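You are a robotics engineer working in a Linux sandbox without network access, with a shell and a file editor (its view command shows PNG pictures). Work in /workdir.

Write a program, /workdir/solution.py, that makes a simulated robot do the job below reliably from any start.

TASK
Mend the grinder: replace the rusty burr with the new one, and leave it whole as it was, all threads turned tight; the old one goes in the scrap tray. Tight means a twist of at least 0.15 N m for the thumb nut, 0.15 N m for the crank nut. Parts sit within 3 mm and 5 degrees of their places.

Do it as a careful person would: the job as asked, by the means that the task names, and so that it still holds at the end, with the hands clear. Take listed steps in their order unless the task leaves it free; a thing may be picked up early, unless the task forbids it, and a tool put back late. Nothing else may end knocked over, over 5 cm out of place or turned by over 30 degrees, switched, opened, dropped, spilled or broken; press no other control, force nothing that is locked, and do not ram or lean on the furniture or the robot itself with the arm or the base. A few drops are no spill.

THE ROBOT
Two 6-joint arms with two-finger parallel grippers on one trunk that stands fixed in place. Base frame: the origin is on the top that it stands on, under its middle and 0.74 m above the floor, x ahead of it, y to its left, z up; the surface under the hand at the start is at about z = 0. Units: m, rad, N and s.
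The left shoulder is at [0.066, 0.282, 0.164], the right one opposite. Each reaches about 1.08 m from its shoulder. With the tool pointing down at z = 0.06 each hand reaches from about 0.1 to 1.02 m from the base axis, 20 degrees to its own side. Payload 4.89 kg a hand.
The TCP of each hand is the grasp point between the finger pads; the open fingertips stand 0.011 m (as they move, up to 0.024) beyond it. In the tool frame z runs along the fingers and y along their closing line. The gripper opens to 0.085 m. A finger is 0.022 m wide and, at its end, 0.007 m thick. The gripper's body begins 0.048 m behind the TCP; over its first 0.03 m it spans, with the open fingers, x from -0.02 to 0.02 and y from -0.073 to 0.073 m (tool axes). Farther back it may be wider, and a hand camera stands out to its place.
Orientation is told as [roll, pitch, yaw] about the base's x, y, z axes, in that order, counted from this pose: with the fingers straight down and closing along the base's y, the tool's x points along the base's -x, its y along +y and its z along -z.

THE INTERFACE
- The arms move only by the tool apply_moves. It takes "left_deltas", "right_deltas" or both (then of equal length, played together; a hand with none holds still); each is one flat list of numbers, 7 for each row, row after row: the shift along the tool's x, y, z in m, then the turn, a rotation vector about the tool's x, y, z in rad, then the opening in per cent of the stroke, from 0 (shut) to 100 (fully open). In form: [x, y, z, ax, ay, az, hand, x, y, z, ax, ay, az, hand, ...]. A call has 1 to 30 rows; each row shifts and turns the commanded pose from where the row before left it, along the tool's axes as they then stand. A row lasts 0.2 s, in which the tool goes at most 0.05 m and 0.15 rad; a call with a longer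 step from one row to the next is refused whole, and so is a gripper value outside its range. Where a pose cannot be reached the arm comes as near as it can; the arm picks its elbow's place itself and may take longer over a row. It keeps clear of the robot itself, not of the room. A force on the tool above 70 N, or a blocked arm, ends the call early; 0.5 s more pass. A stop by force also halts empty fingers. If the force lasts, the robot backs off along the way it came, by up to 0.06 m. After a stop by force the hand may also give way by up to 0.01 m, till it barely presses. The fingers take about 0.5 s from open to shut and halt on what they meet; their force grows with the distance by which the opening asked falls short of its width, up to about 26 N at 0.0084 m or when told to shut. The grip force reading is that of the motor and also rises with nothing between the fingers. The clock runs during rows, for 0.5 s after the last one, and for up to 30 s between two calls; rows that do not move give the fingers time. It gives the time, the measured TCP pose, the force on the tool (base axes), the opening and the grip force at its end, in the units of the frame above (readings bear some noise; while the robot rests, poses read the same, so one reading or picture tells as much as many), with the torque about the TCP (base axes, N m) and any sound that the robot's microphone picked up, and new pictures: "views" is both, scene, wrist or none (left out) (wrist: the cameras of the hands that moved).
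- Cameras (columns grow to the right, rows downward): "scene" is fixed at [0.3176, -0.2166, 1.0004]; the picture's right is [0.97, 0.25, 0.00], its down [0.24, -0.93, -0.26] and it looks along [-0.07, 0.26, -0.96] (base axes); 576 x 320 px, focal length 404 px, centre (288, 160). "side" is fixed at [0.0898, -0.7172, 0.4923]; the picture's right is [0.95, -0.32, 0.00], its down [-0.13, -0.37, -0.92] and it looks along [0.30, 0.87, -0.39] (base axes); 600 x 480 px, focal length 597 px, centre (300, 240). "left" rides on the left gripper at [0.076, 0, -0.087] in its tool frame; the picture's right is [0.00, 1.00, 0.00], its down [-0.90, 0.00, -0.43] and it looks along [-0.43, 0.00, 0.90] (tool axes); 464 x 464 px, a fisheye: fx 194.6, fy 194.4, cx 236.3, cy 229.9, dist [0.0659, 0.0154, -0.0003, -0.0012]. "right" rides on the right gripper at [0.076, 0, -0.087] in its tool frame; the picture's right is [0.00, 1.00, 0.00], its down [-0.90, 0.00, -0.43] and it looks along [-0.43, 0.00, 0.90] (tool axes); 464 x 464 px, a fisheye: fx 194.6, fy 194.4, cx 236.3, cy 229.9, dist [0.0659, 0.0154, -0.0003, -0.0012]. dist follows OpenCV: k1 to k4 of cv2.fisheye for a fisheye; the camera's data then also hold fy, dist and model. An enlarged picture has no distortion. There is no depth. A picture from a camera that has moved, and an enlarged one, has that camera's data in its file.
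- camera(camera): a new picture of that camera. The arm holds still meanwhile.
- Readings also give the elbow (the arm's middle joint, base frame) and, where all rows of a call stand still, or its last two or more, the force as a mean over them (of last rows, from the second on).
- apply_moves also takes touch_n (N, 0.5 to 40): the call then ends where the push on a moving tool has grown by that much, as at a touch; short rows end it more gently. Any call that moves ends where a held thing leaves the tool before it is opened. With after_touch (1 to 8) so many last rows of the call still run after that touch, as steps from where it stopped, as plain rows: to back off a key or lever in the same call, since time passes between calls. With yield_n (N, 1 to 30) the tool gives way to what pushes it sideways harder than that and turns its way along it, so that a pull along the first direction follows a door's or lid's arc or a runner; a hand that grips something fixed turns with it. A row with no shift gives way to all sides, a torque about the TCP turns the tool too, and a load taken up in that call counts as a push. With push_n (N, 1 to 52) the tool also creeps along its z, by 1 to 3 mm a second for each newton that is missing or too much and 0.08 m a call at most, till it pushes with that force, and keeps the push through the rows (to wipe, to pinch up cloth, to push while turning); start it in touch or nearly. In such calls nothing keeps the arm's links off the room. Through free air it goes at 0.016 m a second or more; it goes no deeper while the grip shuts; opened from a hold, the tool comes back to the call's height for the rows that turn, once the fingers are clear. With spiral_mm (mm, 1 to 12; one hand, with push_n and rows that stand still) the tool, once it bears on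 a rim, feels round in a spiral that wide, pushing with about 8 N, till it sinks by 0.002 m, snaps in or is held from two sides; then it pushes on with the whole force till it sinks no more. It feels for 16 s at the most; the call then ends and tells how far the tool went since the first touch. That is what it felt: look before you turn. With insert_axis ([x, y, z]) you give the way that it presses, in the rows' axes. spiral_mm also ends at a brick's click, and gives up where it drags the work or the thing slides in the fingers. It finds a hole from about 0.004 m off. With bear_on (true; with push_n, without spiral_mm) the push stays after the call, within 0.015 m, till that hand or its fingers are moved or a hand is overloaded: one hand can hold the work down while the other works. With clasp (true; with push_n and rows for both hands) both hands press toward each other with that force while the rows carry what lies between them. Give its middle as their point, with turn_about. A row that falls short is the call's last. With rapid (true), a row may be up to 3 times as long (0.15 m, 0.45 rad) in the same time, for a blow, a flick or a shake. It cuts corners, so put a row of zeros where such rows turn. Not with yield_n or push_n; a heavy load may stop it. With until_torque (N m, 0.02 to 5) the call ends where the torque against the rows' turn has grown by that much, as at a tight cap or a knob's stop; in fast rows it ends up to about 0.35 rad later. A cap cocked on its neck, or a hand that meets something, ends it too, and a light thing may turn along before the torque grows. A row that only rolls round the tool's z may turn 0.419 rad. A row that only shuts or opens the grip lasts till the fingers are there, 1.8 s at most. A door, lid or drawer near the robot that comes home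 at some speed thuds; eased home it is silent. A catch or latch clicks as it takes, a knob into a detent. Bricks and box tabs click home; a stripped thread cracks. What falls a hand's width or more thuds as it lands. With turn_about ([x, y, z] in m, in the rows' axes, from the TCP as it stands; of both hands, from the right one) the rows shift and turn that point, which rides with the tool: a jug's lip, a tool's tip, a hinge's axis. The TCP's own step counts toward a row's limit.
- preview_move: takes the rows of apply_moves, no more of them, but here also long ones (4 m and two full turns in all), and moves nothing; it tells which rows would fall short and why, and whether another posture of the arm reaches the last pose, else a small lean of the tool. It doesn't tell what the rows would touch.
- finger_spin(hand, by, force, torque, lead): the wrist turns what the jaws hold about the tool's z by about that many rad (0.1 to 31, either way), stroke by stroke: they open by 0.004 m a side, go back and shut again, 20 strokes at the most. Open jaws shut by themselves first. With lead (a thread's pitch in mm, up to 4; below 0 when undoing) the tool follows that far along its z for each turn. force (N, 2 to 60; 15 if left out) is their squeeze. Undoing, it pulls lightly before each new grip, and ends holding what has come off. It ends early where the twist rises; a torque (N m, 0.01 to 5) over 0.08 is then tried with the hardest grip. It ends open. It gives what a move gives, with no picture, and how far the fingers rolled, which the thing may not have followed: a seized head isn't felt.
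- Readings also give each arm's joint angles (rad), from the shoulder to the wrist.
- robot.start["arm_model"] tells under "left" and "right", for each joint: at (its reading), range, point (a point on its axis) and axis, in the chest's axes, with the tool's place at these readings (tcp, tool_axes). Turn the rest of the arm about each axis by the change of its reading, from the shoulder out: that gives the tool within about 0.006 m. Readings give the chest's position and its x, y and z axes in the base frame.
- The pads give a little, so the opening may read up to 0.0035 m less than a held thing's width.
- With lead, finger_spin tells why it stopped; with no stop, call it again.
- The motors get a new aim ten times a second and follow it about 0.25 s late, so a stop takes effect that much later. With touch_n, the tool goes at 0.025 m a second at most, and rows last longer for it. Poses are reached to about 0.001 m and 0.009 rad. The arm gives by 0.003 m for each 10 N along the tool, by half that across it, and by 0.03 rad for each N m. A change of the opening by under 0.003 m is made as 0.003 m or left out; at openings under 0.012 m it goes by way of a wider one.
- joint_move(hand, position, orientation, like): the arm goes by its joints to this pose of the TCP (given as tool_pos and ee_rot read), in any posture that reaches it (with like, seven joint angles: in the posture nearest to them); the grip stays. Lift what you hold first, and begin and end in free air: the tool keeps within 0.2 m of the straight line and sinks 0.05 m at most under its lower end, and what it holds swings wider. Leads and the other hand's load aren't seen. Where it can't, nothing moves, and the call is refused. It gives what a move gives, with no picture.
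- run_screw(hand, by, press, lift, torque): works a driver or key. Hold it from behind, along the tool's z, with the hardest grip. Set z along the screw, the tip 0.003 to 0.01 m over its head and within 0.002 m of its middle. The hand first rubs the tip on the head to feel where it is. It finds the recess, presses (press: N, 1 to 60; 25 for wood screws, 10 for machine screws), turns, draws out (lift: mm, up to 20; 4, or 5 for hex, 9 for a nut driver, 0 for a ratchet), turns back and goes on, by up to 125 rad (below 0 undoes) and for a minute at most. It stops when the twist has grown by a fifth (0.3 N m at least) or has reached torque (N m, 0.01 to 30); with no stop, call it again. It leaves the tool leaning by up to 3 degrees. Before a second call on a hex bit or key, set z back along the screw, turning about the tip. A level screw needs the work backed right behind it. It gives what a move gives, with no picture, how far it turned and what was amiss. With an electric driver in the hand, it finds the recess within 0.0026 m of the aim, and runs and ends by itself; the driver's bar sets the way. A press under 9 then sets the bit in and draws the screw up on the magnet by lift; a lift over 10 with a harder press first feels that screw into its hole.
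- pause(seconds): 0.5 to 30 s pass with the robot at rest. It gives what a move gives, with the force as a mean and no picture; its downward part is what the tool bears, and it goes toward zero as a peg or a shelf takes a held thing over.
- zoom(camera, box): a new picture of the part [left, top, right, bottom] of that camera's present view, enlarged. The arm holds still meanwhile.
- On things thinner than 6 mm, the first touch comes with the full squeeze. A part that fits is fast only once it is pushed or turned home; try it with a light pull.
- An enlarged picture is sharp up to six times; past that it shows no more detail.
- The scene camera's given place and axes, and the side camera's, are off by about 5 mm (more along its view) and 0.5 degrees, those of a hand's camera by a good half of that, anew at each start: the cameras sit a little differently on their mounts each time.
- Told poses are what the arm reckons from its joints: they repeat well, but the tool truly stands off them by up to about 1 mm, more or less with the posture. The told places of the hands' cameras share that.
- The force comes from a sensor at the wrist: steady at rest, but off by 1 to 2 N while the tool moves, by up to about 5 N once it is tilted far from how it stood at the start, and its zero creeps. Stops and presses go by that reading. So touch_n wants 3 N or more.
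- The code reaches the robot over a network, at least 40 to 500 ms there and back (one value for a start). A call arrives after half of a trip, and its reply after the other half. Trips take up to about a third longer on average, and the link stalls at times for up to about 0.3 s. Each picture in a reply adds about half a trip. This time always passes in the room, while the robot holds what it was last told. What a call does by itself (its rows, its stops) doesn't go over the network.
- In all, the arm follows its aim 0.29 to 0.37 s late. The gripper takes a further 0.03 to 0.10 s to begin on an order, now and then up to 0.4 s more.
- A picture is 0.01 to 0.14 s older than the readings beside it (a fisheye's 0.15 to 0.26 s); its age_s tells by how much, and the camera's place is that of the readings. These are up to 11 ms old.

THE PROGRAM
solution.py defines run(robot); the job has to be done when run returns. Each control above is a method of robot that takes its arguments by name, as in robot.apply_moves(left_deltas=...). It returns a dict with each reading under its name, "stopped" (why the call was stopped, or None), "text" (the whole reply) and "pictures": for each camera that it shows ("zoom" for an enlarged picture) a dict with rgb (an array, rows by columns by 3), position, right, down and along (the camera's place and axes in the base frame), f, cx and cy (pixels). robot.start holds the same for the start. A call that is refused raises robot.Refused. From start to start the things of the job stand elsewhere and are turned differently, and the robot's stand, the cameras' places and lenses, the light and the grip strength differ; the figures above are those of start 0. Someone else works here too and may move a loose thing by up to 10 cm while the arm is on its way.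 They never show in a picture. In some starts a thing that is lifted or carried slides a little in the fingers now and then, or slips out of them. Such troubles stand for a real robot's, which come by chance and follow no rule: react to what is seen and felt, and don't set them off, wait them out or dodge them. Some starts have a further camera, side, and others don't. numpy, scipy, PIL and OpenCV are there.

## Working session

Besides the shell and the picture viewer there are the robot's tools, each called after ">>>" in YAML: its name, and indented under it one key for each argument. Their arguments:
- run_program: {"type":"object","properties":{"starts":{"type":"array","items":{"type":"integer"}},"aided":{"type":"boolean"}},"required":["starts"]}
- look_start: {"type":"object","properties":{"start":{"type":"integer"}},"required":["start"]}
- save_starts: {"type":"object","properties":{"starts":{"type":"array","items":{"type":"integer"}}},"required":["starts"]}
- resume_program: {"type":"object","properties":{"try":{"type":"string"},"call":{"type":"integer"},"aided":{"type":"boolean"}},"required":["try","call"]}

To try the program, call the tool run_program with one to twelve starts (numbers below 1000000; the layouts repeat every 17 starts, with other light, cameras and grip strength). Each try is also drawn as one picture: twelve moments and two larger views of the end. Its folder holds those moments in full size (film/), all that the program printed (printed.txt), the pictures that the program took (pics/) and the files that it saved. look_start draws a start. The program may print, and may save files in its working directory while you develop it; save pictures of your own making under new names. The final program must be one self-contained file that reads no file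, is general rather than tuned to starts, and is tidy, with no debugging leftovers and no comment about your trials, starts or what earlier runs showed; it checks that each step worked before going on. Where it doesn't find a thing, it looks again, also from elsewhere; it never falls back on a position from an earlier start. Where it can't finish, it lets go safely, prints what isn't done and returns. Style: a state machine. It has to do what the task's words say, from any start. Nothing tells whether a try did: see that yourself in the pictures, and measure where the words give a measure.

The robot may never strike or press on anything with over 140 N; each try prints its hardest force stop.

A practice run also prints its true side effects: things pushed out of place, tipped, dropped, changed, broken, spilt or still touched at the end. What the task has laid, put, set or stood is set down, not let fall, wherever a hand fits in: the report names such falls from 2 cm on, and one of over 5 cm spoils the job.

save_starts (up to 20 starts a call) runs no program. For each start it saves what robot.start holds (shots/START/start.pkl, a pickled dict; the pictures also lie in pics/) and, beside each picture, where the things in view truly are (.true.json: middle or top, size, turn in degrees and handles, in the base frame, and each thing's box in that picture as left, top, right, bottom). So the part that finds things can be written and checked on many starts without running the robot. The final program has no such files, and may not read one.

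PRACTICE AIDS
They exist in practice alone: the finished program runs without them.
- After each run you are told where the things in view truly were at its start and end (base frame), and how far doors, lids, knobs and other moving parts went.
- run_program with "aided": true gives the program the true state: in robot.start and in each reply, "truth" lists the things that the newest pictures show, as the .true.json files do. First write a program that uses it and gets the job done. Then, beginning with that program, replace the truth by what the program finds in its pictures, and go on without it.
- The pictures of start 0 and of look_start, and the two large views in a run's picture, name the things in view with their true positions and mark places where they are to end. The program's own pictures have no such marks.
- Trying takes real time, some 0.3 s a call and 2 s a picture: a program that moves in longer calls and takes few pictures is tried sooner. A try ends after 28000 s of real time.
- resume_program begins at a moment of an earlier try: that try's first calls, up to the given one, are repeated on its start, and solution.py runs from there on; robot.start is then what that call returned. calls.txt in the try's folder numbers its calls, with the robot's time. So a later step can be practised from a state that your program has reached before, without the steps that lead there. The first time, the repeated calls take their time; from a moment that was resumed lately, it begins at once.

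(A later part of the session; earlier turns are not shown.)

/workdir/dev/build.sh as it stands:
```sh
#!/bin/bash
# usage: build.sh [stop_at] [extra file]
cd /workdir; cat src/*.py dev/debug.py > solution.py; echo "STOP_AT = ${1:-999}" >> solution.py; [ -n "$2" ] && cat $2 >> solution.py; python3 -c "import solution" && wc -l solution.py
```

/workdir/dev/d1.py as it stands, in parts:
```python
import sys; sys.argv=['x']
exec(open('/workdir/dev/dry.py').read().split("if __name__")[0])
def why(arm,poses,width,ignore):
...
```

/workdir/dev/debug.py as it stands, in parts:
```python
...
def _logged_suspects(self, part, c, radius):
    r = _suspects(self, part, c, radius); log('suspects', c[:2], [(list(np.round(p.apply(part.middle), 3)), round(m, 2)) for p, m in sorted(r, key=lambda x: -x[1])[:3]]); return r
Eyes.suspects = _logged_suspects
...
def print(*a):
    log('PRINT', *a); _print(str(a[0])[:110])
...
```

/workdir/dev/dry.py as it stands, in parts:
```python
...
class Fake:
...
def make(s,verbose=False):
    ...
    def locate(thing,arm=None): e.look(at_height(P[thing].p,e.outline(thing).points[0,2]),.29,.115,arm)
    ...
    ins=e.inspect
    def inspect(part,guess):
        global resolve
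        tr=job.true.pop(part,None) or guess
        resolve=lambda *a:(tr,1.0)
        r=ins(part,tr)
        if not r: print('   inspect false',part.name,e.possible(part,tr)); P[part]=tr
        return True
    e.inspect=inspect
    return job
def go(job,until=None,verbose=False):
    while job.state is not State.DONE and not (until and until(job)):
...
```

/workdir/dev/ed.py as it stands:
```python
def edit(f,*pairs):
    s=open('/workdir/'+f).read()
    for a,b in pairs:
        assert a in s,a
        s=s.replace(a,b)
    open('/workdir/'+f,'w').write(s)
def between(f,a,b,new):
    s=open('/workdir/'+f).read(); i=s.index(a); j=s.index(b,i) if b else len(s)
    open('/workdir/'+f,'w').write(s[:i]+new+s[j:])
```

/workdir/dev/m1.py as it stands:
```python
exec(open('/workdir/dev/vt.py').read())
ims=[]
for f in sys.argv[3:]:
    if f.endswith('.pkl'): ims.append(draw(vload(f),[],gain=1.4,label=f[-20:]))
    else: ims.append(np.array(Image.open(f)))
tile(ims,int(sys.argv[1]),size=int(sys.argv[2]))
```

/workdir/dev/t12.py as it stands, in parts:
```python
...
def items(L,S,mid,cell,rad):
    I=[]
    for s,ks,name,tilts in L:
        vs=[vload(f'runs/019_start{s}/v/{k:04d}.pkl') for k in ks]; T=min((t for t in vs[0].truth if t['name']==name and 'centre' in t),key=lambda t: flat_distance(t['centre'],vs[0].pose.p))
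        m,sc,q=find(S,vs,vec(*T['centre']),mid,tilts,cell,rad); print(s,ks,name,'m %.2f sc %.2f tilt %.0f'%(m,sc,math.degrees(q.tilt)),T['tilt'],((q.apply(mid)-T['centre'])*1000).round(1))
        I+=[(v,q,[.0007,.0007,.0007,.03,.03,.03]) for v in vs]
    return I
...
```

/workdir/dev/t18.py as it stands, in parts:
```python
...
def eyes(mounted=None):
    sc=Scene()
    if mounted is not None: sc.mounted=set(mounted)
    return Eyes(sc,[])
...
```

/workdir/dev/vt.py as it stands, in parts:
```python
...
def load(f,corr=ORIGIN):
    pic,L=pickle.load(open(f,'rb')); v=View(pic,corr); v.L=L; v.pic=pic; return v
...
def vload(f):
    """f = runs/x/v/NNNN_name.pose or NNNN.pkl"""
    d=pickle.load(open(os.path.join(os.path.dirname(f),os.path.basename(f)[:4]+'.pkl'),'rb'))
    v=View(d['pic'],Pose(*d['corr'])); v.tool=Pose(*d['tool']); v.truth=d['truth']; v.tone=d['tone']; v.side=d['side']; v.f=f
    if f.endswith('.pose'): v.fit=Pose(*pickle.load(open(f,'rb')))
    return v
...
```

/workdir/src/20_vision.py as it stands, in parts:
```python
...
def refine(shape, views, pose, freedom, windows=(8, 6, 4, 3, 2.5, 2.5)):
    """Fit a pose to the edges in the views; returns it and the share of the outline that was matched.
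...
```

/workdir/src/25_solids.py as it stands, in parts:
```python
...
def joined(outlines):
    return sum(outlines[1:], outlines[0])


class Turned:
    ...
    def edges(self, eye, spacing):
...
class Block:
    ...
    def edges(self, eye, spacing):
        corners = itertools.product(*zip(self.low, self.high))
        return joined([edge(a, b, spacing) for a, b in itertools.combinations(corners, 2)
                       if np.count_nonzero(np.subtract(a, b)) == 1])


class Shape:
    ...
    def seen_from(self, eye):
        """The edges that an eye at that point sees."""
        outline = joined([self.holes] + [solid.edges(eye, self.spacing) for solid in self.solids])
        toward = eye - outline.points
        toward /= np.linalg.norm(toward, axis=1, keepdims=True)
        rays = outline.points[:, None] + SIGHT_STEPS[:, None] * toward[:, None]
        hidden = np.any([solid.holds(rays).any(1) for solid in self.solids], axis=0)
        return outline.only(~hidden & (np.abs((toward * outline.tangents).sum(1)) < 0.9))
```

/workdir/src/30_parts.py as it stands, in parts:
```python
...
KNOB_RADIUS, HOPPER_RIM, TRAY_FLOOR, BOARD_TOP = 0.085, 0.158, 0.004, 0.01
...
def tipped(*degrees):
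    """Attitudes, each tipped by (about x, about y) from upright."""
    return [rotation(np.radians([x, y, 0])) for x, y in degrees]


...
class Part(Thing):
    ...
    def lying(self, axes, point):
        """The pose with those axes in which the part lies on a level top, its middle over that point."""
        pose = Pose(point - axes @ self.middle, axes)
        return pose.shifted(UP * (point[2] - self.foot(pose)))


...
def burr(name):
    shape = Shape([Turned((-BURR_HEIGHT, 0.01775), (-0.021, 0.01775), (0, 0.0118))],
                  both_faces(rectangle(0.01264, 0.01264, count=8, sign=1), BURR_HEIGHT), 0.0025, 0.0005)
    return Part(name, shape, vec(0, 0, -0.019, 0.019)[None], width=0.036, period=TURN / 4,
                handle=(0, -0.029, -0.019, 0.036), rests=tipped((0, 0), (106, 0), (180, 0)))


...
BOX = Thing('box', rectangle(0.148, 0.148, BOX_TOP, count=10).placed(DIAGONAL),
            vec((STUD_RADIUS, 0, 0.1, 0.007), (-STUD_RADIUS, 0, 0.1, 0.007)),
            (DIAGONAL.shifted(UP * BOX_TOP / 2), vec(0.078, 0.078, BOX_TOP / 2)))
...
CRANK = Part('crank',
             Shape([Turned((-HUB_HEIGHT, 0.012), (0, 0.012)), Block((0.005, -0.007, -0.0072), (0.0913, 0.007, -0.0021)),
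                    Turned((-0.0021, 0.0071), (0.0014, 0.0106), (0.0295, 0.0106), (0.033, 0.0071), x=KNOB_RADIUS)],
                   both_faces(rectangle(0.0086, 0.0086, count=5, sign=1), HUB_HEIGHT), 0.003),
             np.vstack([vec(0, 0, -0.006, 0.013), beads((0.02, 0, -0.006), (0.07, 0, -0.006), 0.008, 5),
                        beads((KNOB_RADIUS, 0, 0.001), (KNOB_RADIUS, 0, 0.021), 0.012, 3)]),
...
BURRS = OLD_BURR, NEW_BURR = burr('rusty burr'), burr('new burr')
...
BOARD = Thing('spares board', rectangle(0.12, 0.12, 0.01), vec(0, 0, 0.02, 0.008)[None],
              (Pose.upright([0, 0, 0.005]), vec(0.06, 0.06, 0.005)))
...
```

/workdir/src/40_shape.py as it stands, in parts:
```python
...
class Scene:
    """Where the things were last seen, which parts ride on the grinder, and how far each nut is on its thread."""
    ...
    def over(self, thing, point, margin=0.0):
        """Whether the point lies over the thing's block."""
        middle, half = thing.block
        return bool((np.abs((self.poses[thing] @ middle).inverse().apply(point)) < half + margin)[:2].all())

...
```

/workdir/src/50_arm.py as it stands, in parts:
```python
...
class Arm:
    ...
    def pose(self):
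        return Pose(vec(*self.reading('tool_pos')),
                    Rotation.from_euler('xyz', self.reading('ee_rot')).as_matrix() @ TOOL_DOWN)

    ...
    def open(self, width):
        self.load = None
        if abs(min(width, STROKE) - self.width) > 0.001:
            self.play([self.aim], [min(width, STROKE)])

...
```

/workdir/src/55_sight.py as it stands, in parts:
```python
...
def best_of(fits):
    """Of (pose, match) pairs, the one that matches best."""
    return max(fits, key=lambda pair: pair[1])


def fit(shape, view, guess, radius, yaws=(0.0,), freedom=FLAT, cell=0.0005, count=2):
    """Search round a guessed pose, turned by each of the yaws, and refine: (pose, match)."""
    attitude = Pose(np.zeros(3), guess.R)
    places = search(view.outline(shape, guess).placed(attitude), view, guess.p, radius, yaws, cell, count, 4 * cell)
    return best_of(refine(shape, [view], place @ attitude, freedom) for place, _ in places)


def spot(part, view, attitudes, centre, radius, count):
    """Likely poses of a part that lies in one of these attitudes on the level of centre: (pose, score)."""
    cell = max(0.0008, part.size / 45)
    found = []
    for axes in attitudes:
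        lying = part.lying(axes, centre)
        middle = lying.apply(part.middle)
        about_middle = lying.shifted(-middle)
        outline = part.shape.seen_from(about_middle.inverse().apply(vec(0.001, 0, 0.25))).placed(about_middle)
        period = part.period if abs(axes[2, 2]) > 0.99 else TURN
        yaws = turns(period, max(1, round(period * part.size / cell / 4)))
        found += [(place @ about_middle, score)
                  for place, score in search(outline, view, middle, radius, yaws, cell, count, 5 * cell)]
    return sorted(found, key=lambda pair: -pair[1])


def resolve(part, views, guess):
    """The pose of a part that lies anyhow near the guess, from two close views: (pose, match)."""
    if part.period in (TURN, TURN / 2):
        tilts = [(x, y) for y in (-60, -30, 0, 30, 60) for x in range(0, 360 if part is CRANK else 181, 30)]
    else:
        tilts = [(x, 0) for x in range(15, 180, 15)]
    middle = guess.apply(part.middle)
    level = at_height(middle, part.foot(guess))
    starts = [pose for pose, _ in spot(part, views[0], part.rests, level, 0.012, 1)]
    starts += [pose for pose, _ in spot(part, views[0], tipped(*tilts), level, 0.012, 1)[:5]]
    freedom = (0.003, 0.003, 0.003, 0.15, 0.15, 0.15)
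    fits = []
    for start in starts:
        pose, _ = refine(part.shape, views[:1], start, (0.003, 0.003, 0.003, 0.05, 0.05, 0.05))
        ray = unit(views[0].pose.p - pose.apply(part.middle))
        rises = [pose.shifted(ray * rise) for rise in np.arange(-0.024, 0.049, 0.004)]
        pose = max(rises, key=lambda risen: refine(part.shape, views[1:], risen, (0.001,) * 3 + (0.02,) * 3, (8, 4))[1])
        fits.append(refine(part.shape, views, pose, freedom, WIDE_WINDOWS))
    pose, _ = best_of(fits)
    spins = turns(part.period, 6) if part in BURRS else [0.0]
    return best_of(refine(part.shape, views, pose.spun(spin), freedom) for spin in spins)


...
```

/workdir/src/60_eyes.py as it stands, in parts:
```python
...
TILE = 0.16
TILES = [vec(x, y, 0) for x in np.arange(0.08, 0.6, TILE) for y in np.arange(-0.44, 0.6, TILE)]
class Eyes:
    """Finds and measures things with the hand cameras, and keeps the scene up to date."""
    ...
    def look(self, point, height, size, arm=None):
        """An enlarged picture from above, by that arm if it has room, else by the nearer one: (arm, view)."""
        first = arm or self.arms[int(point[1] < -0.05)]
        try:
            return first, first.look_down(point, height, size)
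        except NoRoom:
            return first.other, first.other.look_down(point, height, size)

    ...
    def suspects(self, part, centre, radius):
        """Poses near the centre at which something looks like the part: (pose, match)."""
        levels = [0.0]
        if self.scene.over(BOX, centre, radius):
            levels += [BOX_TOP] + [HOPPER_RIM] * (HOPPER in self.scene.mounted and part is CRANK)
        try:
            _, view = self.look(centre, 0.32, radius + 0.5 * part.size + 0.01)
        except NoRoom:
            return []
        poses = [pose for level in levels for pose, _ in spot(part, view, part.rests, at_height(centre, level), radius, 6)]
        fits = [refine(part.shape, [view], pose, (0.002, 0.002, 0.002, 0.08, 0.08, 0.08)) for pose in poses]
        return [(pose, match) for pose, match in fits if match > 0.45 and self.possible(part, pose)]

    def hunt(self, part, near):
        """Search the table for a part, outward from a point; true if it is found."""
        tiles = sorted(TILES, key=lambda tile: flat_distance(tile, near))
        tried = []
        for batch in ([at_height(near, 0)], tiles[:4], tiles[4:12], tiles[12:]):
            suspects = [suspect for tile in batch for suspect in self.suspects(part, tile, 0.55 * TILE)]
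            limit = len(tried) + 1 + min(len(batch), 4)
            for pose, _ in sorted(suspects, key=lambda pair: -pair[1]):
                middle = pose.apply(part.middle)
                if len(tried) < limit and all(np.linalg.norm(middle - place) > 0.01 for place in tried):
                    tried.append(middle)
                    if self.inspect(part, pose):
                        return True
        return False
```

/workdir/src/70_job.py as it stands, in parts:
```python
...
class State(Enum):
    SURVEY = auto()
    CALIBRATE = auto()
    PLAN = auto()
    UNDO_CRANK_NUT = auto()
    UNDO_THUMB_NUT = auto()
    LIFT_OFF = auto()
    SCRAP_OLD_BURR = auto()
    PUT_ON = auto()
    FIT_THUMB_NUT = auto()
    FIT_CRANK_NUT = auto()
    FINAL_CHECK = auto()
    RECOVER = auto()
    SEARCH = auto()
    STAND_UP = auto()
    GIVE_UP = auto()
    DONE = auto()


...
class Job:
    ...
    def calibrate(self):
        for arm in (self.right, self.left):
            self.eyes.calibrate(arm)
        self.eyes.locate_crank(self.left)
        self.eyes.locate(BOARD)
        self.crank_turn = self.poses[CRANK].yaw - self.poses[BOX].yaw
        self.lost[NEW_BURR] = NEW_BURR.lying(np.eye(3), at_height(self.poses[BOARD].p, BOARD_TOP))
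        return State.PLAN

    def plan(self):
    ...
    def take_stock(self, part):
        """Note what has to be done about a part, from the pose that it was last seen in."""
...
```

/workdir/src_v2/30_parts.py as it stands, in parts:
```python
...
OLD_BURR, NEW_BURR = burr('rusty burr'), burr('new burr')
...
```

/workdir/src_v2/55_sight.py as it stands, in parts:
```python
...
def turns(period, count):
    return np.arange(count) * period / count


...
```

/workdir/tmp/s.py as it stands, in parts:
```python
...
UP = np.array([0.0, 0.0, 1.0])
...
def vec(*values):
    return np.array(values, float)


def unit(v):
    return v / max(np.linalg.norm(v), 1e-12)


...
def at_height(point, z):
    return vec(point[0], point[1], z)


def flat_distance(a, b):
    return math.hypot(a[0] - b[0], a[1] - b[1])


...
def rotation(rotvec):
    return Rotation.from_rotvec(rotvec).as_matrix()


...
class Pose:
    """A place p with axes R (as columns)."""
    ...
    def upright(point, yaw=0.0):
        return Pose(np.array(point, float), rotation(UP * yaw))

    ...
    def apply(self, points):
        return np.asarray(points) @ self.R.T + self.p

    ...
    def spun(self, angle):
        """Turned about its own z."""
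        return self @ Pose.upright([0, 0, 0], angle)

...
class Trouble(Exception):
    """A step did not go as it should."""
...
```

```bash
cd /workdir && paste -d'|' tmp/o1 <(cut -d' ' -f3- tmp/o2)
```

```text
021_start10/v/0082 b m 0.56 tilt 0.4/0 yaw -0.2 [-0.2  0.6 -0.3] 2s|m 0.69 tilt 0.6/0 yaw -2.5 [-0.2  0.6 -1. ] 2s
021_start10/v/0168 b m 0.55 tilt 0.7/0 yaw -0.1 [-0.6  0.3  0.2] 2s|m 0.65 tilt 1.0/0 yaw -0.3 [-0.6  0.4  0. ] 2s
021_start10/v/0073 b m 0.27 FALSE 2s|m 0.41 FALSE 2s
021_start10/v/0204 b m 0.32 FALSE 2s|m 0.40 FALSE 2s
021_start10/v/0260 b m 0.45 FALSE 2s|m 0.64 FALSE 2s
021_start10/v/0450 b m 0.45 FALSE 2s|m 0.54 FALSE 2s
021_start10/v/0608 b m 0.41 FALSE 2s|m 0.48 FALSE 2s
021_start10/v/0388 b m 0.27 FALSE 2s|m 0.30 FALSE 2s
021_start8/v/0093 b m 0.63 tilt 28.2/28 yaw -0.3 [-0.6  0.4 -0.6] 2s|m 0.83 tilt 28.0/28 yaw -0.2 [-0.6  0.2 -0.9] 2s
021_start8/v/0145 b m 0.67 tilt 28.2/28 yaw -0.3 [-0.5  0.5  0. ] 2s|m 0.78 tilt 27.7/28 yaw 5.6 [-0.6  0.4 -0. ] 2s
021_start8/v/0180 b m 0.68 tilt 28.4/28 yaw -0.2 [-0.7  0.5  0. ] 2s|m 0.82 tilt 27.9/28 yaw 0.6 [-0.7  0.3 -0.3] 2s
021_start8/v/0215 b m 0.68 tilt 28.5/28 yaw -0.4 [-0.5  0.7  0.4] 2s|m 0.81 tilt 28.1/28 yaw -0.2 [-0.5  0.4  0.1] 2s
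021_start8/v/0245 b m 0.37 FALSE 2s|m 0.37 FALSE 2s
021_start8/v/0239 b m 0.36 FALSE 2s|m 0.48 FALSE 2s
020_start13/v/0487 b m 0.59 tilt 0.3/0 yaw 0.5 [-0.6 -0.5 -0.7] 2s|m 0.72 tilt 0.4/0 yaw 0.5 [-0.7 -0.5 -0.9] 2s
020_start10/v/0488_new_burr. b m 0.55 tilt 0.1/0 yaw -0.2 [-0.5  0.3 -0. ] 2s|m 0.68 tilt 0.1/0 yaw -2.2 [-0.2  0.3 -0.9] 2s
020_start12/v/0492_new_burr. b m 0.53 tilt 0.4/0 yaw 0.1 [0.8 0.1 0.2] 2s|m 0.66 tilt 0.5/0 yaw 0.3 [ 1.   0.1 -0.1] 2s
020_start16/v/0494_new_burr. b m 0.59 tilt 0.2/0 yaw -0.3 [-0.2  0.3  0.5] 2s|m 0.68 tilt 0.1/0 yaw -0.4 [-0.2  0.4  0.3] 2s
019_start10/v/0708 r m 0.72 tilt 106.1/106 yaw -33.1 [ 0.4 -0.1 -0.8] 2s|m 0.82 tilt 106.0/106 yaw -35.4 [ 0.4 -0.1 -0.8] 2s
019_start10/v/0753 b m 0.67 tilt 105.4/106 yaw -44.7 [ 0.4  0.  -0.2] 2s|m 0.84 tilt 105.2/106 yaw -44.7 [ 0.4  0.  -0.3] 2s
019_start16/v/0746 r m 0.89 tilt 0.2/0 yaw 0.3 [-0.2  0.4  1.7] 2s|m 0.92 tilt 0.2/0 yaw 0.3 [-0.2  0.4  1.7] 2s
019_start16/v/0794 b m 0.78 tilt 105.5/106 yaw -0.8 [-0.  -0.1  0.4] 2s|m 0.89 tilt 105.5/106 yaw -0.3 [-0.  -0.1  0.4] 2s
019_start5/v/0757 r m 0.85 tilt 0.1/0 yaw -0.3 [-0.3  1.  -0.1] 2s|m 0.89 tilt 0.3/0 yaw -0.1 [-0.4  1.  -0.1] 2s
```

```bash
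cd /workdir && sed -i 's/rectangle(0.01264, 0.01264, count=8, sign=1), BURR_HEIGHT), 0.0025, 0.0005)/rectangle(0.01264, 0.01264, count=16, sign=1), BURR_HEIGHT), 0.003, 0.0003)/' src/30_parts.py; export OMP_NUM_THREADS=1; python3 dev/t22.py 0.0003 > tmp/o1 & python3 dev/t22.py 0.0 > tmp/o2; wait; paste -d'|' tmp/o1 <(cut -d' ' -f3- tmp/o2); python3 dev/m1.py 3 400 runs/021_start10/v/0257.pkl runs/021_start10/v/0260_new_burr.jpg runs/021_start10/v/0450_new_burr.jpg; cat dev/t13.py | head -30
```

```text
021_start10/v/0082 b m 0.71 tilt 0.7/0 yaw -0.1 [-0.3  0.6 -0.2] 2s|m 0.66 tilt 0.7/0 yaw -0.1 [-0.3  0.6 -0.2] 2s
021_start10/v/0168 b m 0.69 tilt 0.7/0 yaw -0.3 [-0.6  0.2  0.3] 2s|m 0.65 tilt 0.8/0 yaw -0.2 [-0.6  0.4  0.3] 2s
021_start10/v/0073 b m 0.39 FALSE 2s|m 0.35 FALSE 2s
021_start10/v/0204 b m 0.34 FALSE 2s|m 0.33 FALSE 2s
021_start10/v/0260 b m 0.55 FALSE 2s|m 0.52 FALSE 2s
021_start10/v/0450 b m 0.51 FALSE 2s|m 0.48 FALSE 2s
021_start10/v/0608 b m 0.27 FALSE 2s|m 0.38 FALSE 2s
021_start10/v/0388 b m 0.40 FALSE 2s|m 0.40 FALSE 2s
021_start8/v/0093 b m 0.70 tilt 28.1/28 yaw -0.1 [-0.6  0.4 -0.6] 2s|m 0.60 tilt 28.2/28 yaw -0.1 [-0.7  0.4 -0.5] 2s
021_start8/v/0145 b m 0.54 tilt 151.2/28 yaw -0.3 [-0.4  0.6  0.2] 2s|m 0.53 tilt 151.3/28 yaw -0.3 [-0.4  0.5  0.2] 2s
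021_start8/v/0180 b m 0.47 tilt 37.3/28 yaw -1.9 [-2.   4.1  0.1] 2s|m 0.38 tilt 42.3/28 yaw -2.5 [-1.6  5.3  0.6] 2s
021_start8/v/0215 b m 0.44 tilt 37.1/28 yaw 6.2 [-1.7  4.   0.5] 2s|m 0.39 tilt 37.2/28 yaw -2.1 [-1.8  4.3  0.6] 2s
021_start8/v/0245 b m 0.37 FALSE 2s|m 0.37 FALSE 2s
021_start8/v/0239 b m 0.36 FALSE 2s|m 0.37 FALSE 2s
020_start13/v/0487 b m 0.71 tilt 0.5/0 yaw 0.2 [-0.6 -0.6 -0.6] 2s|m 0.67 tilt 0.4/0 yaw 0.1 [-0.6 -0.5 -0.6] 2s
020_start10/v/0488_new_burr. b m 0.68 tilt 0.3/0 yaw -0.2 [-0.6  0.4  0.1] 2s|m 0.64 tilt 0.4/0 yaw -0.2 [-0.6  0.3  0.1] 2s
020_start12/v/0492_new_burr. b m 0.63 tilt 0.5/0 yaw 0.3 [0.7 0.1 0.2] 2s|m 0.56 tilt 0.6/0 yaw 0.7 [0.7 0.2 0.2] 2s
020_start16/v/0494_new_burr. b m 0.70 tilt 0.4/0 yaw -0.6 [-0.3  0.3  0.7] 2s|m 0.67 tilt 0.3/0 yaw -0.6 [-0.3  0.3  0.7] 2s
019_start10/v/0708 r m 0.75 tilt 106.0/106 yaw -32.2 [ 0.4 -0.1 -0.8] 2s|m 0.73 tilt 106.0/106 yaw -32.2 [ 0.4 -0.1 -0.8] 2s
019_start10/v/0753 b m 0.74 tilt 105.4/106 yaw 45.0 [ 0.4 -0.   0.1] 2s|m 0.71 tilt 105.4/106 yaw -44.9 [ 0.4 -0.   0.1] 2s
019_start16/v/0746 r m 0.93 tilt 0.2/0 yaw 0.3 [-0.2  0.4  1.7] 2s|m 0.91 tilt 0.2/0 yaw 0.3 [-0.2  0.4  1.7] 2s
019_start16/v/0794 b m 0.80 tilt 105.6/106 yaw -0.6 [-0.1 -0.1  0.5] 2s|m 0.78 tilt 105.5/106 yaw -44.5 [-0.1 -0.1  0.6] 2s
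019_start5/v/0757 r m 0.89 tilt 0.1/0 yaw -0.4 [-0.3  0.9 -0.2] 2s|m 0.84 tilt 0.1/0 yaw -0.4 [-0.3  0.9 -0.2] 2s
exec(open('/workdir/dev/vt.py').read())
import time
P={'crank':(CRANK,'grinder crank'),'hopper':(HOPPER,'grinder hopper'),'crank_nut':(CRANK_NUT,'crank nut'),'first_thumb_nut':(THUMB_NUTS[0],'thumb nut'),'second_thumb_nut':(THUMB_NUTS[0],'thumb nut'),'new_burr':(NEW_BURR,'burr'),'rusty_burr':(OLD_BURR,'rusty burr')}
MID={CRANK:vec(.042,0,.0098)}
def err(part,name,v,p):
    m=p.apply(MID.get(part,part.middle)); T=T_of(v,name,m)
    return np.r_[(m-T['centre'])*1000@v.tool.R, math.degrees(p.tilt)-T['tilt']] if T else None
ims=[]
for key,(part,name) in P.items():
    E=[]
    for f in sorted(glob.glob(f'runs/0[12]*/v/????_held_{key}.pose')):
        v=vload(f)
        if not v.truth: continue
        t=time.time(); v.screens=finger_blocks(part.width)
        fits=[refine(part.shape,[v],v.fit.shifted(v.tool.R@vec(x,0,z)),(.002,.002,.003,.08,.08,.08),(12,9,6,4,3,2.5,2.5)) for x in ((0,) if part is not HOPPER else (-.006,-.003,0,.003,.006)) for z in (-.004,0,.004)]
        q,m=max(fits,key=lambda r:r[1]); a,b=err(part,name,v,v.fit),err(part,name,v,q)
        if part in (CRANK,HOPPER,NEW_BURR) and len(E)<4 or '020_start12' in f and part is HOPPER: ims.append(draw(v,[v.outline(part.shape,q).placed(q)],gain=1.4))
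        if a is not None: E.append(np.r_[a,b,m,np.degrees(np.linalg.norm(rotvec_of(q.R@v.fit.R.T)))])
    E=np.array(E); print(key,len(E),'t %.2f'%(time.time()-t)); print('  med',np.median(E,0).round(2)); print('  sd ',E.std(0).round(2),' min m %.2f'%E[:,8].min())
tile(ims[1:4]+ims[6:12]+ims[-1:],5,size=320)
```

View /workdir/tmp/a.png

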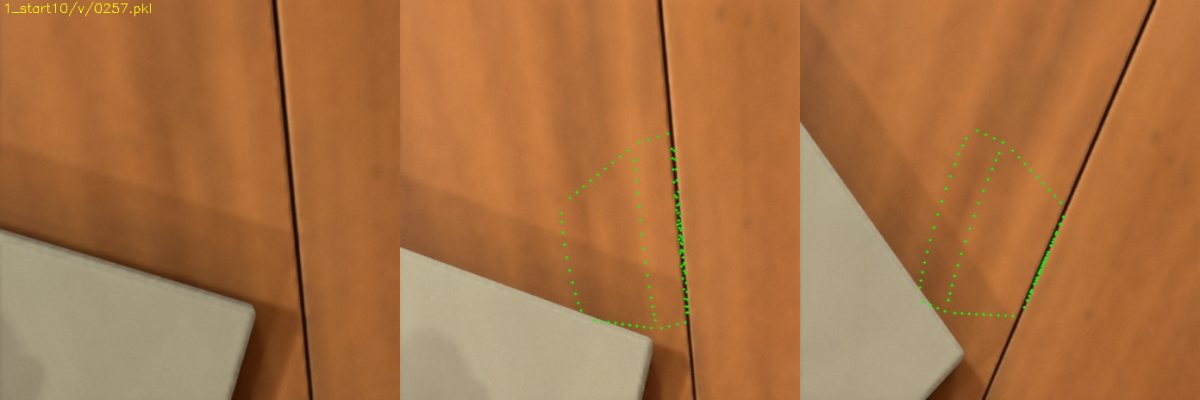

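```bash
cd /workdir && python3 - <<'EOF'
exec(open('dev/ed.py').read())
edit('src/25_solids.py',("outline = joined([self.holes] + [solid.edges(eye, self.spacing) for solid in self.solids])",
 "holes = [self.holes] if abs(unit(eye)[2]) > 0.3 else []\n        outline = joined(holes + [solid.edges(eye, self.spacing) for solid in self.solids])"))
edit('src/55_sight.py',("""    found = []
    for axes in attitudes:
""","""    found = []
    for axes in [axes @ rotation(UP * spin) for axes in attitudes
                 for spin in turns(part.period, 3 if part in BURRS and 0.4 < abs(axes[2, 2]) < 0.99 else 1)]:
"""),
("""    pose, _ = best_of(fits)
    spins = turns(part.period, 6) if part in BURRS else [0.0]
    return best_of(refine(part.shape, views, pose.spun(spin), freedom) for spin in spins)
""","""    pose, _ = best_of(fits)
    spins = turns(part.period, 6 if part in BURRS else 1)
    return best_of(refine(part.shape, views, pose.spun(spin), freedom) for spin in spins)
"""))
edit('src/30_parts.py',("count=16, sign=1), BURR","count=12, sign=1), BURR"))
EOF
export OMP_NUM_THREADS=1; python3 dev/t22.py 0.0003 > tmp/o1 & python3 dev/t22.py 0.0004 > tmp/o2; wait; paste -d'|' tmp/o1 <(cut -d' ' -f3- tmp/o2) | cut -c5-
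```

```text
start10/v/0082 b m 0.66 tilt 0.9/0 yaw -0.1 [-0.3  0.7 -0.2] 5s|m 0.72 tilt 0.7/0 yaw -0.3 [-0.4  0.5 -0.2] 5s
start10/v/0168 b m 0.65 tilt 0.7/0 yaw -0.4 [-0.6  0.2  0.3] 4s|m 0.65 tilt 1.4/0 yaw -0.1 [-0.6  0.5  0.2] 4s
start10/v/0073 b m 0.31 FALSE 5s|m 0.37 FALSE 5s
start10/v/0204 b m 0.38 FALSE 5s|m 0.41 FALSE 5s
start10/v/0260 b m 0.47 FALSE 5s|m 0.51 FALSE 5s
start10/v/0450 b m 0.35 FALSE 5s|m 0.44 FALSE 5s
start10/v/0608 b m 0.44 FALSE 5s|m 0.33 FALSE 5s
start10/v/0388 b m 0.35 FALSE 5s|m 0.35 FALSE 5s
start8/v/0093 b m 0.66 tilt 28.2/28 yaw 5.5 [-0.6  0.3 -0.5] 5s|m 0.77 tilt 28.2/28 yaw -0.2 [-0.6  0.3 -0.7] 5s
start8/v/0145 b m 0.70 tilt 28.4/28 yaw -0.1 [-0.5  0.6  0. ] 5s|m 0.72 tilt 27.9/28 yaw 0.6 [-0.5  0.5  0. ] 5s
start8/v/0180 b m 0.70 tilt 28.5/28 yaw -0.1 [-0.7  0.5 -0. ] 5s|m 0.73 tilt 28.5/28 yaw -0.1 [-0.7  0.5 -0.1] 5s
start8/v/0215 b m 0.69 tilt 28.5/28 yaw -0.1 [-0.5  0.7  0.4] 4s|m 0.74 tilt 28.5/28 yaw -0.1 [-0.5  0.6  0.3] 4s
start8/v/0245 b m 0.43 FALSE 4s|m 0.46 FALSE 4s
start8/v/0239 b m 0.26 FALSE 5s|m 0.29 FALSE 5s
start13/v/0487 b m 0.67 tilt 0.5/0 yaw 0.1 [-0.6 -0.5 -0.7] 5s|m 0.69 tilt 1.0/0 yaw 0.4 [-0.8 -0.4 -0.7] 5s
start10/v/0488_new_burr. b m 0.63 tilt 0.4/0 yaw -0.1 [-0.5  0.4  0. ] 4s|m 0.67 tilt 0.3/0 yaw -0.3 [-0.6  0.3  0.1] 5s
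start12/v/0492_new_burr. b m 0.59 tilt 0.5/0 yaw 0.2 [0.7 0.1 0.2] 4s|m 0.67 tilt 0.6/0 yaw 0.7 [0.8 0.2 0.2] 4s
start16/v/0494_new_burr. b m 0.66 tilt 0.4/0 yaw -0.6 [-0.3  0.3  0.7] 4s|m 0.67 tilt 0.4/0 yaw -0.4 [-0.4  0.3  0.6] 4s
start10/v/0708 r m 0.73 tilt 106.0/106 yaw -32.2 [ 0.4 -0.1 -0.9] 4s|m 0.81 tilt 106.0/106 yaw -32.2 [ 0.4 -0.1 -0.8] 4s
start10/v/0753 b m 0.71 tilt 105.4/106 yaw -44.9 [ 0.4 -0.   0.1] 4s|m 0.79 tilt 105.4/106 yaw -44.9 [ 0.4 -0.   0. ] 4s
start16/v/0746 r m 0.92 tilt 0.2/0 yaw 0.3 [-0.2  0.4  1.7] 4s|m 0.92 tilt 0.2/0 yaw 0.3 [-0.2  0.4  1.7] 4s
start16/v/0794 b m 0.80 tilt 105.6/106 yaw -0.7 [-0.1 -0.1  0.5] 4s|m 0.85 tilt 105.6/106 yaw -0.7 [-0.1 -0.1  0.5] 4s
start5/v/0757 r m 0.88 tilt 0.2/0 yaw -0.3 [-0.4  1.  -0.2] 4s|m 0.90 tilt 0.2/0 yaw -0.3 [-0.4  1.  -0.1] 4s
```

```bash
cd /workdir && python3 - <<'EOF'
exec(open('dev/ed.py').read())
edit('src/30_parts.py',("0.003, 0.0003)","0.003, 0.0004)"))
edit('src/60_eyes.py',("""        poses = [pose for level in levels for pose, _ in spot(part, view, part.rests, at_height(centre, level), radius, 6)]
""","""        attitudes = part.rests + tipped((25, 0)) * (part in BURRS)
        poses = [pose for level in levels for pose, _ in spot(part, view, attitudes, at_height(centre, level), radius, 6)]
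"""),
("""        levels = [0.0]
""","""        levels = [0.0] + [BOARD_TOP] * self.scene.over(BOARD, centre, radius)
"""),
("""    def hunt(self, part, near):
        \"\"\"Search the table for a part, outward from a point; true if it is found.\"\"\"
        tiles = sorted(TILES, key=lambda tile: flat_distance(tile, near))
        tried = []
        for batch in ([at_height(near, 0)], tiles[:4], tiles[4:12], tiles[12:]):
            suspects = [suspect for tile in batch for suspect in self.suspects(part, tile, 0.55 * TILE)]
""","""    def hunt(self, part, near):
        \"\"\"Search the table for a part, outward from a point; true if it is found.\"\"\"
        tiles = sorted(TILES, key=lambda tile: flat_distance(tile, near))
        tried = []
        for batch in ([at_height(near, 0)], tiles[:4], tiles[4:12], tiles[12:]):
            suspects = [suspect for tile in batch for suspect in self.suspects(part, tile, 0.6 * TILE)]
"""))
edit('src/70_job.py',("""        self.eyes.locate(BOARD)
        self.crank_turn = self.poses[CRANK].yaw - self.poses[BOX].yaw
        self.lost[NEW_BURR] = NEW_BURR.lying(np.eye(3), at_height(self.poses[BOARD].p, BOARD_TOP))
        return State.PLAN
""","""        return State.FIND_NEW_BURR

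    def find_new_burr(self):
        self.eyes.locate(BOARD)
        if not self.eyes.hunt(NEW_BURR, self.poses[BOARD].p):
            raise Trouble('the new burr is nowhere to be seen')
        self.take_stock(NEW_BURR)
        self.crank_turn = self.poses[CRANK].yaw - self.poses[BOX].yaw
        return State.PLAN
"""),("    PLAN = auto()\n","    FIND_NEW_BURR = auto()\n    PLAN = auto()\n"))
edit('dev/dry.py',("    e.inspect=inspect\n","    e.inspect=inspect\n    e.hunt=lambda part,near:(e.look(at_height(near,0),.32,.1),inspect(part,None))[1]\n"))
edit('dev/debug.py',("[(list(np.round(p.apply(part.middle), 3)), round(m, 2)) for","['%s %.2f' % (np.round(p.apply(part.middle), 3), m) for"))
EOF
cat > dev/t23.py <<'EOF'
exec(open('/workdir/dev/vt.py').read())
import time
F={}
for f in sorted(glob.glob('runs/0[12]*/v/00??_board.pose')): F[int(f.split('start')[1].split('/')[0])]=f
for s,f in list(F.items())[int(sys.argv[1])::2]:
    v=vload(f); T=pickle.load(open('dev/truth.pkl','rb'))[s%17]; sc=Scene(); e=Eyes(sc,[]); e.look=lambda *a:(None,v)
    sc.poses[BOARD]=Pose.upright(at_height(v.fit.p,0),v.fit.yaw); sc.poses[BOX]=Pose.upright(at_height(T['grinder box']['centre'],0),math.radians(T['grinder box']['yaw']+45))
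    t=time.time(); r=sorted(e.suspects(NEW_BURR,sc.poses[BOARD].p,.096),key=lambda x:-x[1]); c=T['burr']['centre']
    d=[flat_distance(p.apply(NEW_BURR.middle),c) for p,m in r]
    print(s,T['burr']['tilt'],'off',((vec(*c)-v.fit.p)[:2]*1000).round(),'true',[round(m,2) for (p,m),x in zip(r,d) if x<.008][:1],'false',[round(m,2) for (p,m),x in zip(r,d) if x>.008][:3],'%.0fs'%(time.time()-t))
EOF
export OMP_NUM_THREADS=1; python3 dev/t23.py 0 > tmp/o1 & python3 dev/t23.py 1; wait; cat tmp/o1
```

```text
13 0 off [ 46. -51.] true [0.8] false [0.68, 0.67, 0.57] 10s
8 28 off [-44. -75.] true [0.92] false [0.56, 0.54, 0.53] 10s
11 0 off [40. 20.] true [0.91] false [0.57, 0.55, 0.52] 11s
3 0 off [23. 73.] true [0.82] false [0.65, 0.63, 0.6] 11s
1 0 off [57.  3.] true [0.84] false [0.59, 0.58, 0.54] 11s
12 0 off [30.  0.] true [0.89] false [0.65, 0.63, 0.59] 11s
16 0 off [-15. -37.] true [0.89] false [0.51, 0.48, 0.45] 11s
26 0 off [-21.  50.] true [0.79] false [0.69, 0.65, 0.63] 16s
5 3 off [53. 56.] true [0.85] false [0.57, 0.55, 0.55] 11s
2 28 off [-75.   2.] true [0.87] false [0.55, 0.53, 0.51] 10s
7 0 off [36. -7.] true [0.89] false [0.68, 0.63, 0.55] 10s
9 0 off [-22.  51.] true [0.82] false [0.67, 0.65, 0.63] 17s
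15 0 off [-31. -44.] true [0.84] false [0.51, 0.47, 0.47] 11s
6 0 off [ 18. -28.] true [0.88] false [0.61, 0.6, 0.59] 11s
10 0 off [-30. -16.] true [0.86] false [0.46] 11s
14 26 off [74.  6.] true [0.86] false [0.59, 0.54, 0.54] 11s
19 28 off [-75.   2.] true [0.85] false [0.54, 0.53, 0.52] 11s
4 23 off [-70.  20.] true [0.88] false [0.52, 0.52, 0.51] 11s
```

```bash
cd /workdir && dev/build.sh && OMP_NUM_THREADS=1 python3 dev/dry.py 2
```

```text
2205 solution.py
start 2
The grinder is mended.
  calls 901 rows 3937 troubles 0 6s [('l', 'f', np.float64(1.24)), ('l', 's', np.float64(1.24))]
```

>>> run_program:
  starts: [8,10]
  aided: true

```text
start 8: the program ran to its end; ended at 1438 s after 875 calls; force stops 0; side effects: none; picture: runs/022_start8/film.png
truly, at the start (base frame, m): grinder box middle [0.211, 0.058, 0.053], turned -22.0 degrees; grounds box middle [0.202, 0.035, 0.035], turned -22.0 degrees; grinder spindle middle [0.211, 0.058, 0.137], turned -67.0 degrees; burr middle [0.199, 0.29, 0.022], turned 173.0 degrees; grinder hopper middle [0.211, 0.058, 0.133], turned 23.0 degrees; grinder crank middle [0.228, 0.019, 0.207], turned -67.0 degrees; thumb nut middle [0.136, 0.027, 0.101], turned -22.0 degrees; thumb nut middle [0.287, 0.09, 0.101], turned -22.0 degrees; crank nut middle [0.212, 0.058, 0.205], turned -67.0 degrees; rusty burr middle [0.211, 0.058, 0.107], turned -67.0 degrees; grinder scrap top [0.264, -0.161, 0.004], turned -122.0 degrees; grinder leaflet middle [0.555, 0.003, 0.133], turned -101.0 degrees; scrap tray middle [0.264, -0.161, 0.013], turned -122.0 degrees
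truly, at the end (base frame, m): grinder box middle [0.209, 0.058, 0.053], turned -22.0 degrees; grounds box middle [0.199, 0.035, 0.035], turned -22.0 degrees; grinder spindle middle [0.209, 0.057, 0.137], turned -64.0 degrees; burr middle [0.199, 0.29, 0.022], turned 173.0 degrees; grinder hopper middle [0.4, 0.225, 0.045], turned 112.0 degrees; grinder crank middle [0.344, -0.02, 0.02], turned -106.0 degrees; thumb nut middle [0.324, 0.25, 0.007], turned 90.0 degrees; thumb nut middle [0.375, 0.099, 0.007], turned -179.0 degrees; crank nut middle [0.326, 0.175, 0.007], turned -28.0 degrees; rusty burr middle [0.263, -0.161, 0.019], turned -90.0 degrees; grinder scrap top [0.264, -0.161, 0.004], turned -122.0 degrees; spares board middle [0.243, 0.365, 0.013], turned -74.0 degrees
truly, parts that move: brown mailer right inner wall turns from 90 (shut) to 0 (open) degrees: 0 at the start, 0 to 0 on the way, 0 at the end; brown mailer left outer wall turns from 90 (shut) to 0 (open) degrees: 0 at the start, 0 to 0 on the way, 0 at the end; brown mailer left inner wall turns from 90 (shut) to 0 (open) degrees: 0 at the start, 0 to 0 on the way, 0 at the end; brown mailer left wall top turns from 90 (shut) to 0 (open) degrees: 0 at the start, 0 to 0 on the way, 0 at the end
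PUT_ON: the fingers met something at the new burr
PUT_ON: the fingers met something at the new burr
PUT_ON: the fingers met something at the new burr
PUT_ON: the fingers met something at the new burr
PUT_ON: the fingers met something at the new burr
PUT_ON: the fingers met something at the new burr
Not done: the new burr is not fitted; the hopper is not fitted; the first thumb nut is not fitted; the second 
END calls 875 troubles 6

start 10: the program ran to its end; ended at 2338 s after 1560 calls; force stops 0; side effects: none; picture: runs/022_start10/film.png
truly, at the start (base frame, m): grinder box middle [0.329, 0.037, 0.053], turned -91.0 degrees; grounds box middle [0.304, 0.038, 0.035], turned -91.0 degrees; grinder spindle middle [0.329, 0.037, 0.137], turned -136.0 degrees; burr middle [0.368, 0.309, 0.025], turned -80.0 degrees; grinder hopper middle [0.329, 0.037, 0.133], turned -46.0 degrees; grinder crank middle [0.298, 0.008, 0.207], turned -136.0 degrees; thumb nut middle [0.273, 0.097, 0.101], turned -91.0 degrees; thumb nut middle [0.386, -0.022, 0.101], turned -91.0 degrees; crank nut middle [0.329, 0.037, 0.205], turned -136.0 degrees; rusty burr middle [0.329, 0.037, 0.107], turned -136.0 degrees; grinder scrap top [0.392, -0.194, 0.004], turned -92.0 degrees; grinder leaflet middle [0.621, 0.107, 0.133], turned -95.0 degrees
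truly, at the end (base frame, m): grinder box middle [0.324, 0.038, 0.053], turned -93.0 degrees; grounds box middle [0.299, 0.039, 0.035], turned -93.0 degrees; grinder spindle middle [0.324, 0.038, 0.137], turned -59.0 degrees; burr middle [0.324, 0.038, 0.107], turned 30.0 degrees; grinder hopper middle [0.324, 0.037, 0.133], turned -48.0 degrees; grinder crank middle [0.475, 0.031, 0.02], turned -90.0 degrees; thumb nut middle [0.269, 0.099, 0.101], turned 87.0 degrees; thumb nut middle [0.379, -0.023, 0.101], turned 143.0 degrees; crank nut middle [0.3, 0.199, 0.007], turned 46.0 degrees; rusty burr middle [0.393, -0.193, 0.019], turned 0.0 degrees; grinder scrap top [0.392, -0.193, 0.004], turned -92.0 degrees; spares board middle [0.4, 0.329, 0.013], turned -115.0 degrees; scrap tray middle [0.392, -0.193, 0.013], turned -92.0 degrees
PUT_ON: the fingers met something at the new burr
PUT_ON: the crank does not go onto its seat
PUT_ON: the fingers met something at the crank
PUT_ON: the fingers met something at the crank
PUT_ON: the fingers met something at the crank
PUT_ON: the fingers met something at the crank
PUT_ON: the crank does not go onto its seat
Not done: the crank is not fitted; the crank nut is not fitted
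END calls 1560 troubles 7
```

```bash
cd /workdir; grep -v "stroke\|mounting" runs/022_start8/log.txt | cut -c1-150 | sed -n 10,75p
```

```text
[70 115s] suspects [0.2435 0.3653] ['[0.198 0.29  0.02 ] 0.93', '[0.198 0.29  0.02 ] 0.91', '[0.198 0.29  0.021] 0.83']
[70 115s]    cpu 11
[76 134s] resolve new burr m=0.71 [198.4 290.2  21.9] yaw 89.5 tilt 28.1  | T [0.199, 0.29, 0.022] 173.0 28
[76 134s] ===== 3 UNDO_CRANK_NUT crank nut
[79 144s] box m=0.80 [211.6  59.1   0.2] yaw 22.6 tilt 0.0 d=[-0.  -0.   0.2] | T [0.211, 0.058, 0.053] -22.0 0
[82 147s] crank m=0.98 [227.4  20.5 207.8] yaw -67.6 tilt 0.2 d=[-0.1 -0.   0.2] | T [0.228, 0.019, 0.207] -67.0 0
[93 174s] crank nut m=0.75 [211.5  58.1 204.3] yaw 0.0 tilt 0.0 d=[ 0.1 -6.2 -0.2] | T [0.212, 0.058, 0.205] -67.0 0
[124 257s]   comes_free True
[132 273s] held crank nut m=0.80 [324.4 176.3  24.6] yaw 0.5 tilt 0.6 d=[-0.3  0.   0.1] | T [0.325, 0.176, 0.025] -27.0 0
[139 282s]    STOP/SOUND stopped in row 9 (left hand): the force on the tool changed by as much []
[139 282s]   lower -> -0.5 mm
[143 286s] crank nut m=0.78 [325.4 175.7   6.1] yaw 0.1 tilt 0.5 d=[ 0.4  0.6 -0.9] | T [0.326, 0.175, 0.007] -28.0 0
[143 286s] ===== 4 LIFT_OFF crank
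[146 292s] box m=0.76 [211.3  58.7   0.2] yaw 22.4 tilt 0.0 d=[-0.3 -0.4  0.2] | T [0.211, 0.058, 0.053] -22.0 0
[150 299s] crank m=0.78 [229.   18.2 204.3] yaw -65.2 tilt 6.3 d=[ 0.1 -1.7  1.2] | T [0.229, 0.018, 0.205] -65.0 5
[171 326s] held crank m=0.49 [348.8 -30.   32.2] yaw -95.7 tilt 4.8 d=[-0.4 -3.5 -5.6] | T [0.349, -0.026, 0.041] -95.0 1
[179 337s]   lower -> -1.7 mm
[183 341s] crank m=0.69 [344.4 -19.   21.5] yaw -106.3 tilt 1.8 d=[ 2.2  4.7 -0.5] | T [0.344, -0.02, 0.02] -106.0 3
[183 341s] ===== 5 UNDO_THUMB_NUT first thumb nut
[186 347s] box m=0.80 [211.5  58.8   0.2] yaw 22.6 tilt 0.0 d=[0.2 0.1 0.2] | T [0.211, 0.058, 0.053] -22.0 0
[190 354s] first thumb nut m=0.85 [287.1  90.1 101.1] yaw -0.0 tilt 0.0 d=[-0.1 -0.1  0.1] | T [0.287, 0.09, 0.101] -22.0 0
[274 507s]   comes_free True
[280 517s] held first thumb nut m=0.71 [374.3  99.6  24.9] yaw 89.6 tilt 0.6 d=[0.5 0.  0.6] | T [0.374, 0.099, 0.025] -180.0 0
[288 528s]    STOP/SOUND stopped in row 9 (left hand): the force on the tool changed by as much []
[288 528s]   lower -> -0.0 mm
[292 532s] first thumb nut m=0.79 [374.6  99.5   7.1] yaw 89.3 tilt 0.8 d=[-0.5 -0.4  0.1] | T [0.375, 0.099, 0.007] -179.0 0
[292 532s] ===== 6 UNDO_THUMB_NUT second thumb nut
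[295 536s] box m=0.76 [211.   58.7   0.3] yaw 22.6 tilt 0.0 d=[-0.5 -0.1  0.3] | T [0.211, 0.059, 0.053] -22.0 0
[299 543s] second thumb nut m=0.87 [135.3  27.2 101. ] yaw -0.0 tilt 0.0 d=[ 0. -0.  0.] | T [0.135, 0.027, 0.101] -22.0 0
[575 939s]   comes_free True
[581 953s] held second thumb nut m=0.75 [324.4 248.8  25. ] yaw -0.4 tilt 0.6 d=[-1.  -1.7 -0.5] | T [0.324, 0.249, 0.025] 90.0 0
[589 964s]    STOP/SOUND stopped in row 9 (left hand): the force on the tool changed by as much []
[589 964s]   lower -> -0.1 mm
[593 967s] second thumb nut m=0.82 [324.7 250.3   6.8] yaw -0.0 tilt 0.9 d=[-0.4  0.2 -0.2] | T [0.324, 0.25, 0.007] 90.0 0
[593 967s] ===== 7 LIFT_OFF hopper
[596 972s] box m=0.69 [208.9  58.6   0.1] yaw 23.0 tilt 0.1 d=[-2.1 -0.1  0.1] | T [0.209, 0.058, 0.053] -22.0 0
[600 978s] hopper m=0.83 [208.8  58.6 133.6] yaw 22.7 tilt 0.1 d=[-0.1 -0.   0.6] | T [0.209, 0.059, 0.133] 23.0 0
[619 1009s] held hopper m=0.82 [400.9 223.6  63.2] yaw 112.0 tilt 0.1 d=[ 0.5 -0.2  0.2] | T [0.401, 0.224, 0.063] 112.0 0
[627 1019s]    STOP/SOUND stopped in row 9 (left hand): the force on the tool changed by as much []
[627 1019s]   lower -> 0.6 mm
[631 1023s] hopper m=0.78 [400.6 225.4  45.9] yaw 112.0 tilt 0.2 d=[0.6 0.2 0.9] | T [0.4, 0.225, 0.045] 112.0 0
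[631 1023s] ===== 8 SCRAP_OLD_BURR rusty burr
[635 1034s] scrap tray m=1.00 [ 263.3 -160.3   -0.2] yaw 58.1 tilt 0.0 d=[ 2.3 -2.8 -0.2] | T [0.264, -0.161, 0.013] -122.0 0
[638 1039s] box m=0.75 [208.2  58.4   0.2] yaw 23.1 tilt 0.0 d=[-0.7 -0.2  0.2] | T [0.209, 0.058, 0.053] -22.0 0
[641 1042s] spindle m=0.90 [208.1  58.3 209. ] yaw -65.6 tilt 0.0 d=[-0.1 -0.2  0. ] | T [0.209, 0.058, 0.137] -65.0 0
[665 1080s] held rusty burr m=0.93 [ 261.5 -160.7   49.5] yaw -88.3 tilt 0.1 d=[-0.1 -0.7  1.8] | T [0.261, -0.161, 0.049] -88.0 0
[673 1090s]    STOP/SOUND stopped in row 8 (right hand): the force on the tool changed by as muc []
[673 1090s]   lower -> 1.0 mm
[677 1093s] rusty burr m=0.86 [ 263.6 -160.2   19.7] yaw -89.9 tilt 0.1 d=[0.3 0.  0.7] | T [0.263, -0.161, 0.019] -90.0 0
[677 1093s] ===== 9 PUT_ON new burr
[681 1104s] box m=0.64 [209.3  58.2   0.1] yaw 23.1 tilt 0.0 d=[ 1.1 -0.2  0.1] | T [0.209, 0.058, 0.053] -22.0 0
[684 1107s] spindle m=0.90 [208.7  57.7 209. ] yaw -64.5 tilt 0.0 d=[-0.6 -0.4  0. ] | T [0.209, 0.057, 0.137] -64.0 0
[690 1116s] resolve new burr m=0.72 [198.5 290.3  21.8] yaw -6.8 tilt 28.2 d=[ 0.1  0.1 -0.1] | T [0.199, 0.29, 0.022] 173.0 28
[694 1126s] new burr m=0.78 [198.2 290.6  20.5] yaw -6.6 tilt 28.0 d=[-0.1  0.3 -1.3] | T [0.199, 0.29, 0.022] 173.0 28
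[702 1136s]    STOP/SOUND stopped in row 6 (left hand): the force on the tool changed by as much []
[702 1136s] PRINT PUT_ON: the fingers met something at the new burr
[702 1136s] ===== 10 RECOVER new burr
[708 1147s] box m=0.70 [208.9  58.    0.1] yaw 23.0 tilt 0.0 d=[-0.4 -0.2  0.1] | T [0.209, 0.058, 0.053] -22.0 0
[708 1147s] ===== 11 SEARCH new burr
[714 1156s] resolve new burr m=0.73 [198.5 290.3  21.3] yaw 89.5 tilt 28.2  | T [0.199, 0.29, 0.022] 173.0 28
[714 1156s] ===== 12 PUT_ON new burr
[717 1165s] box m=0.70 [209.2  58.1   0.1] yaw 23.1 tilt 0.0 d=[0.2 0.1 0.1] | T [0.209, 0.058, 0.053] -22.0 0
[720 1168s] spindle m=0.95 [208.7  57.5 209. ] yaw -64.1 tilt 0.0 d=[ 0.2 -0.1  0. ] | T [0.209, 0.057, 0.137] -64.0 0
[726 1177s] resolve new burr m=0.73 [198.6 290.3  22. ] yaw -6.8 tilt 28.1 d=[ 0.2 -0.1  0.7] | T [0.199, 0.29, 0.022] 173.0 28
[730 1187s] new burr m=0.73 [198.3 290.7  20.9] yaw -6.9 tilt 28.0 d=[-0.3  0.4 -1.1] | T [0.199, 0.29, 0.022] 173.0 28
[738 1197s]    STOP/SOUND stopped in row 6 (left hand): the force on the tool changed by as much []
```

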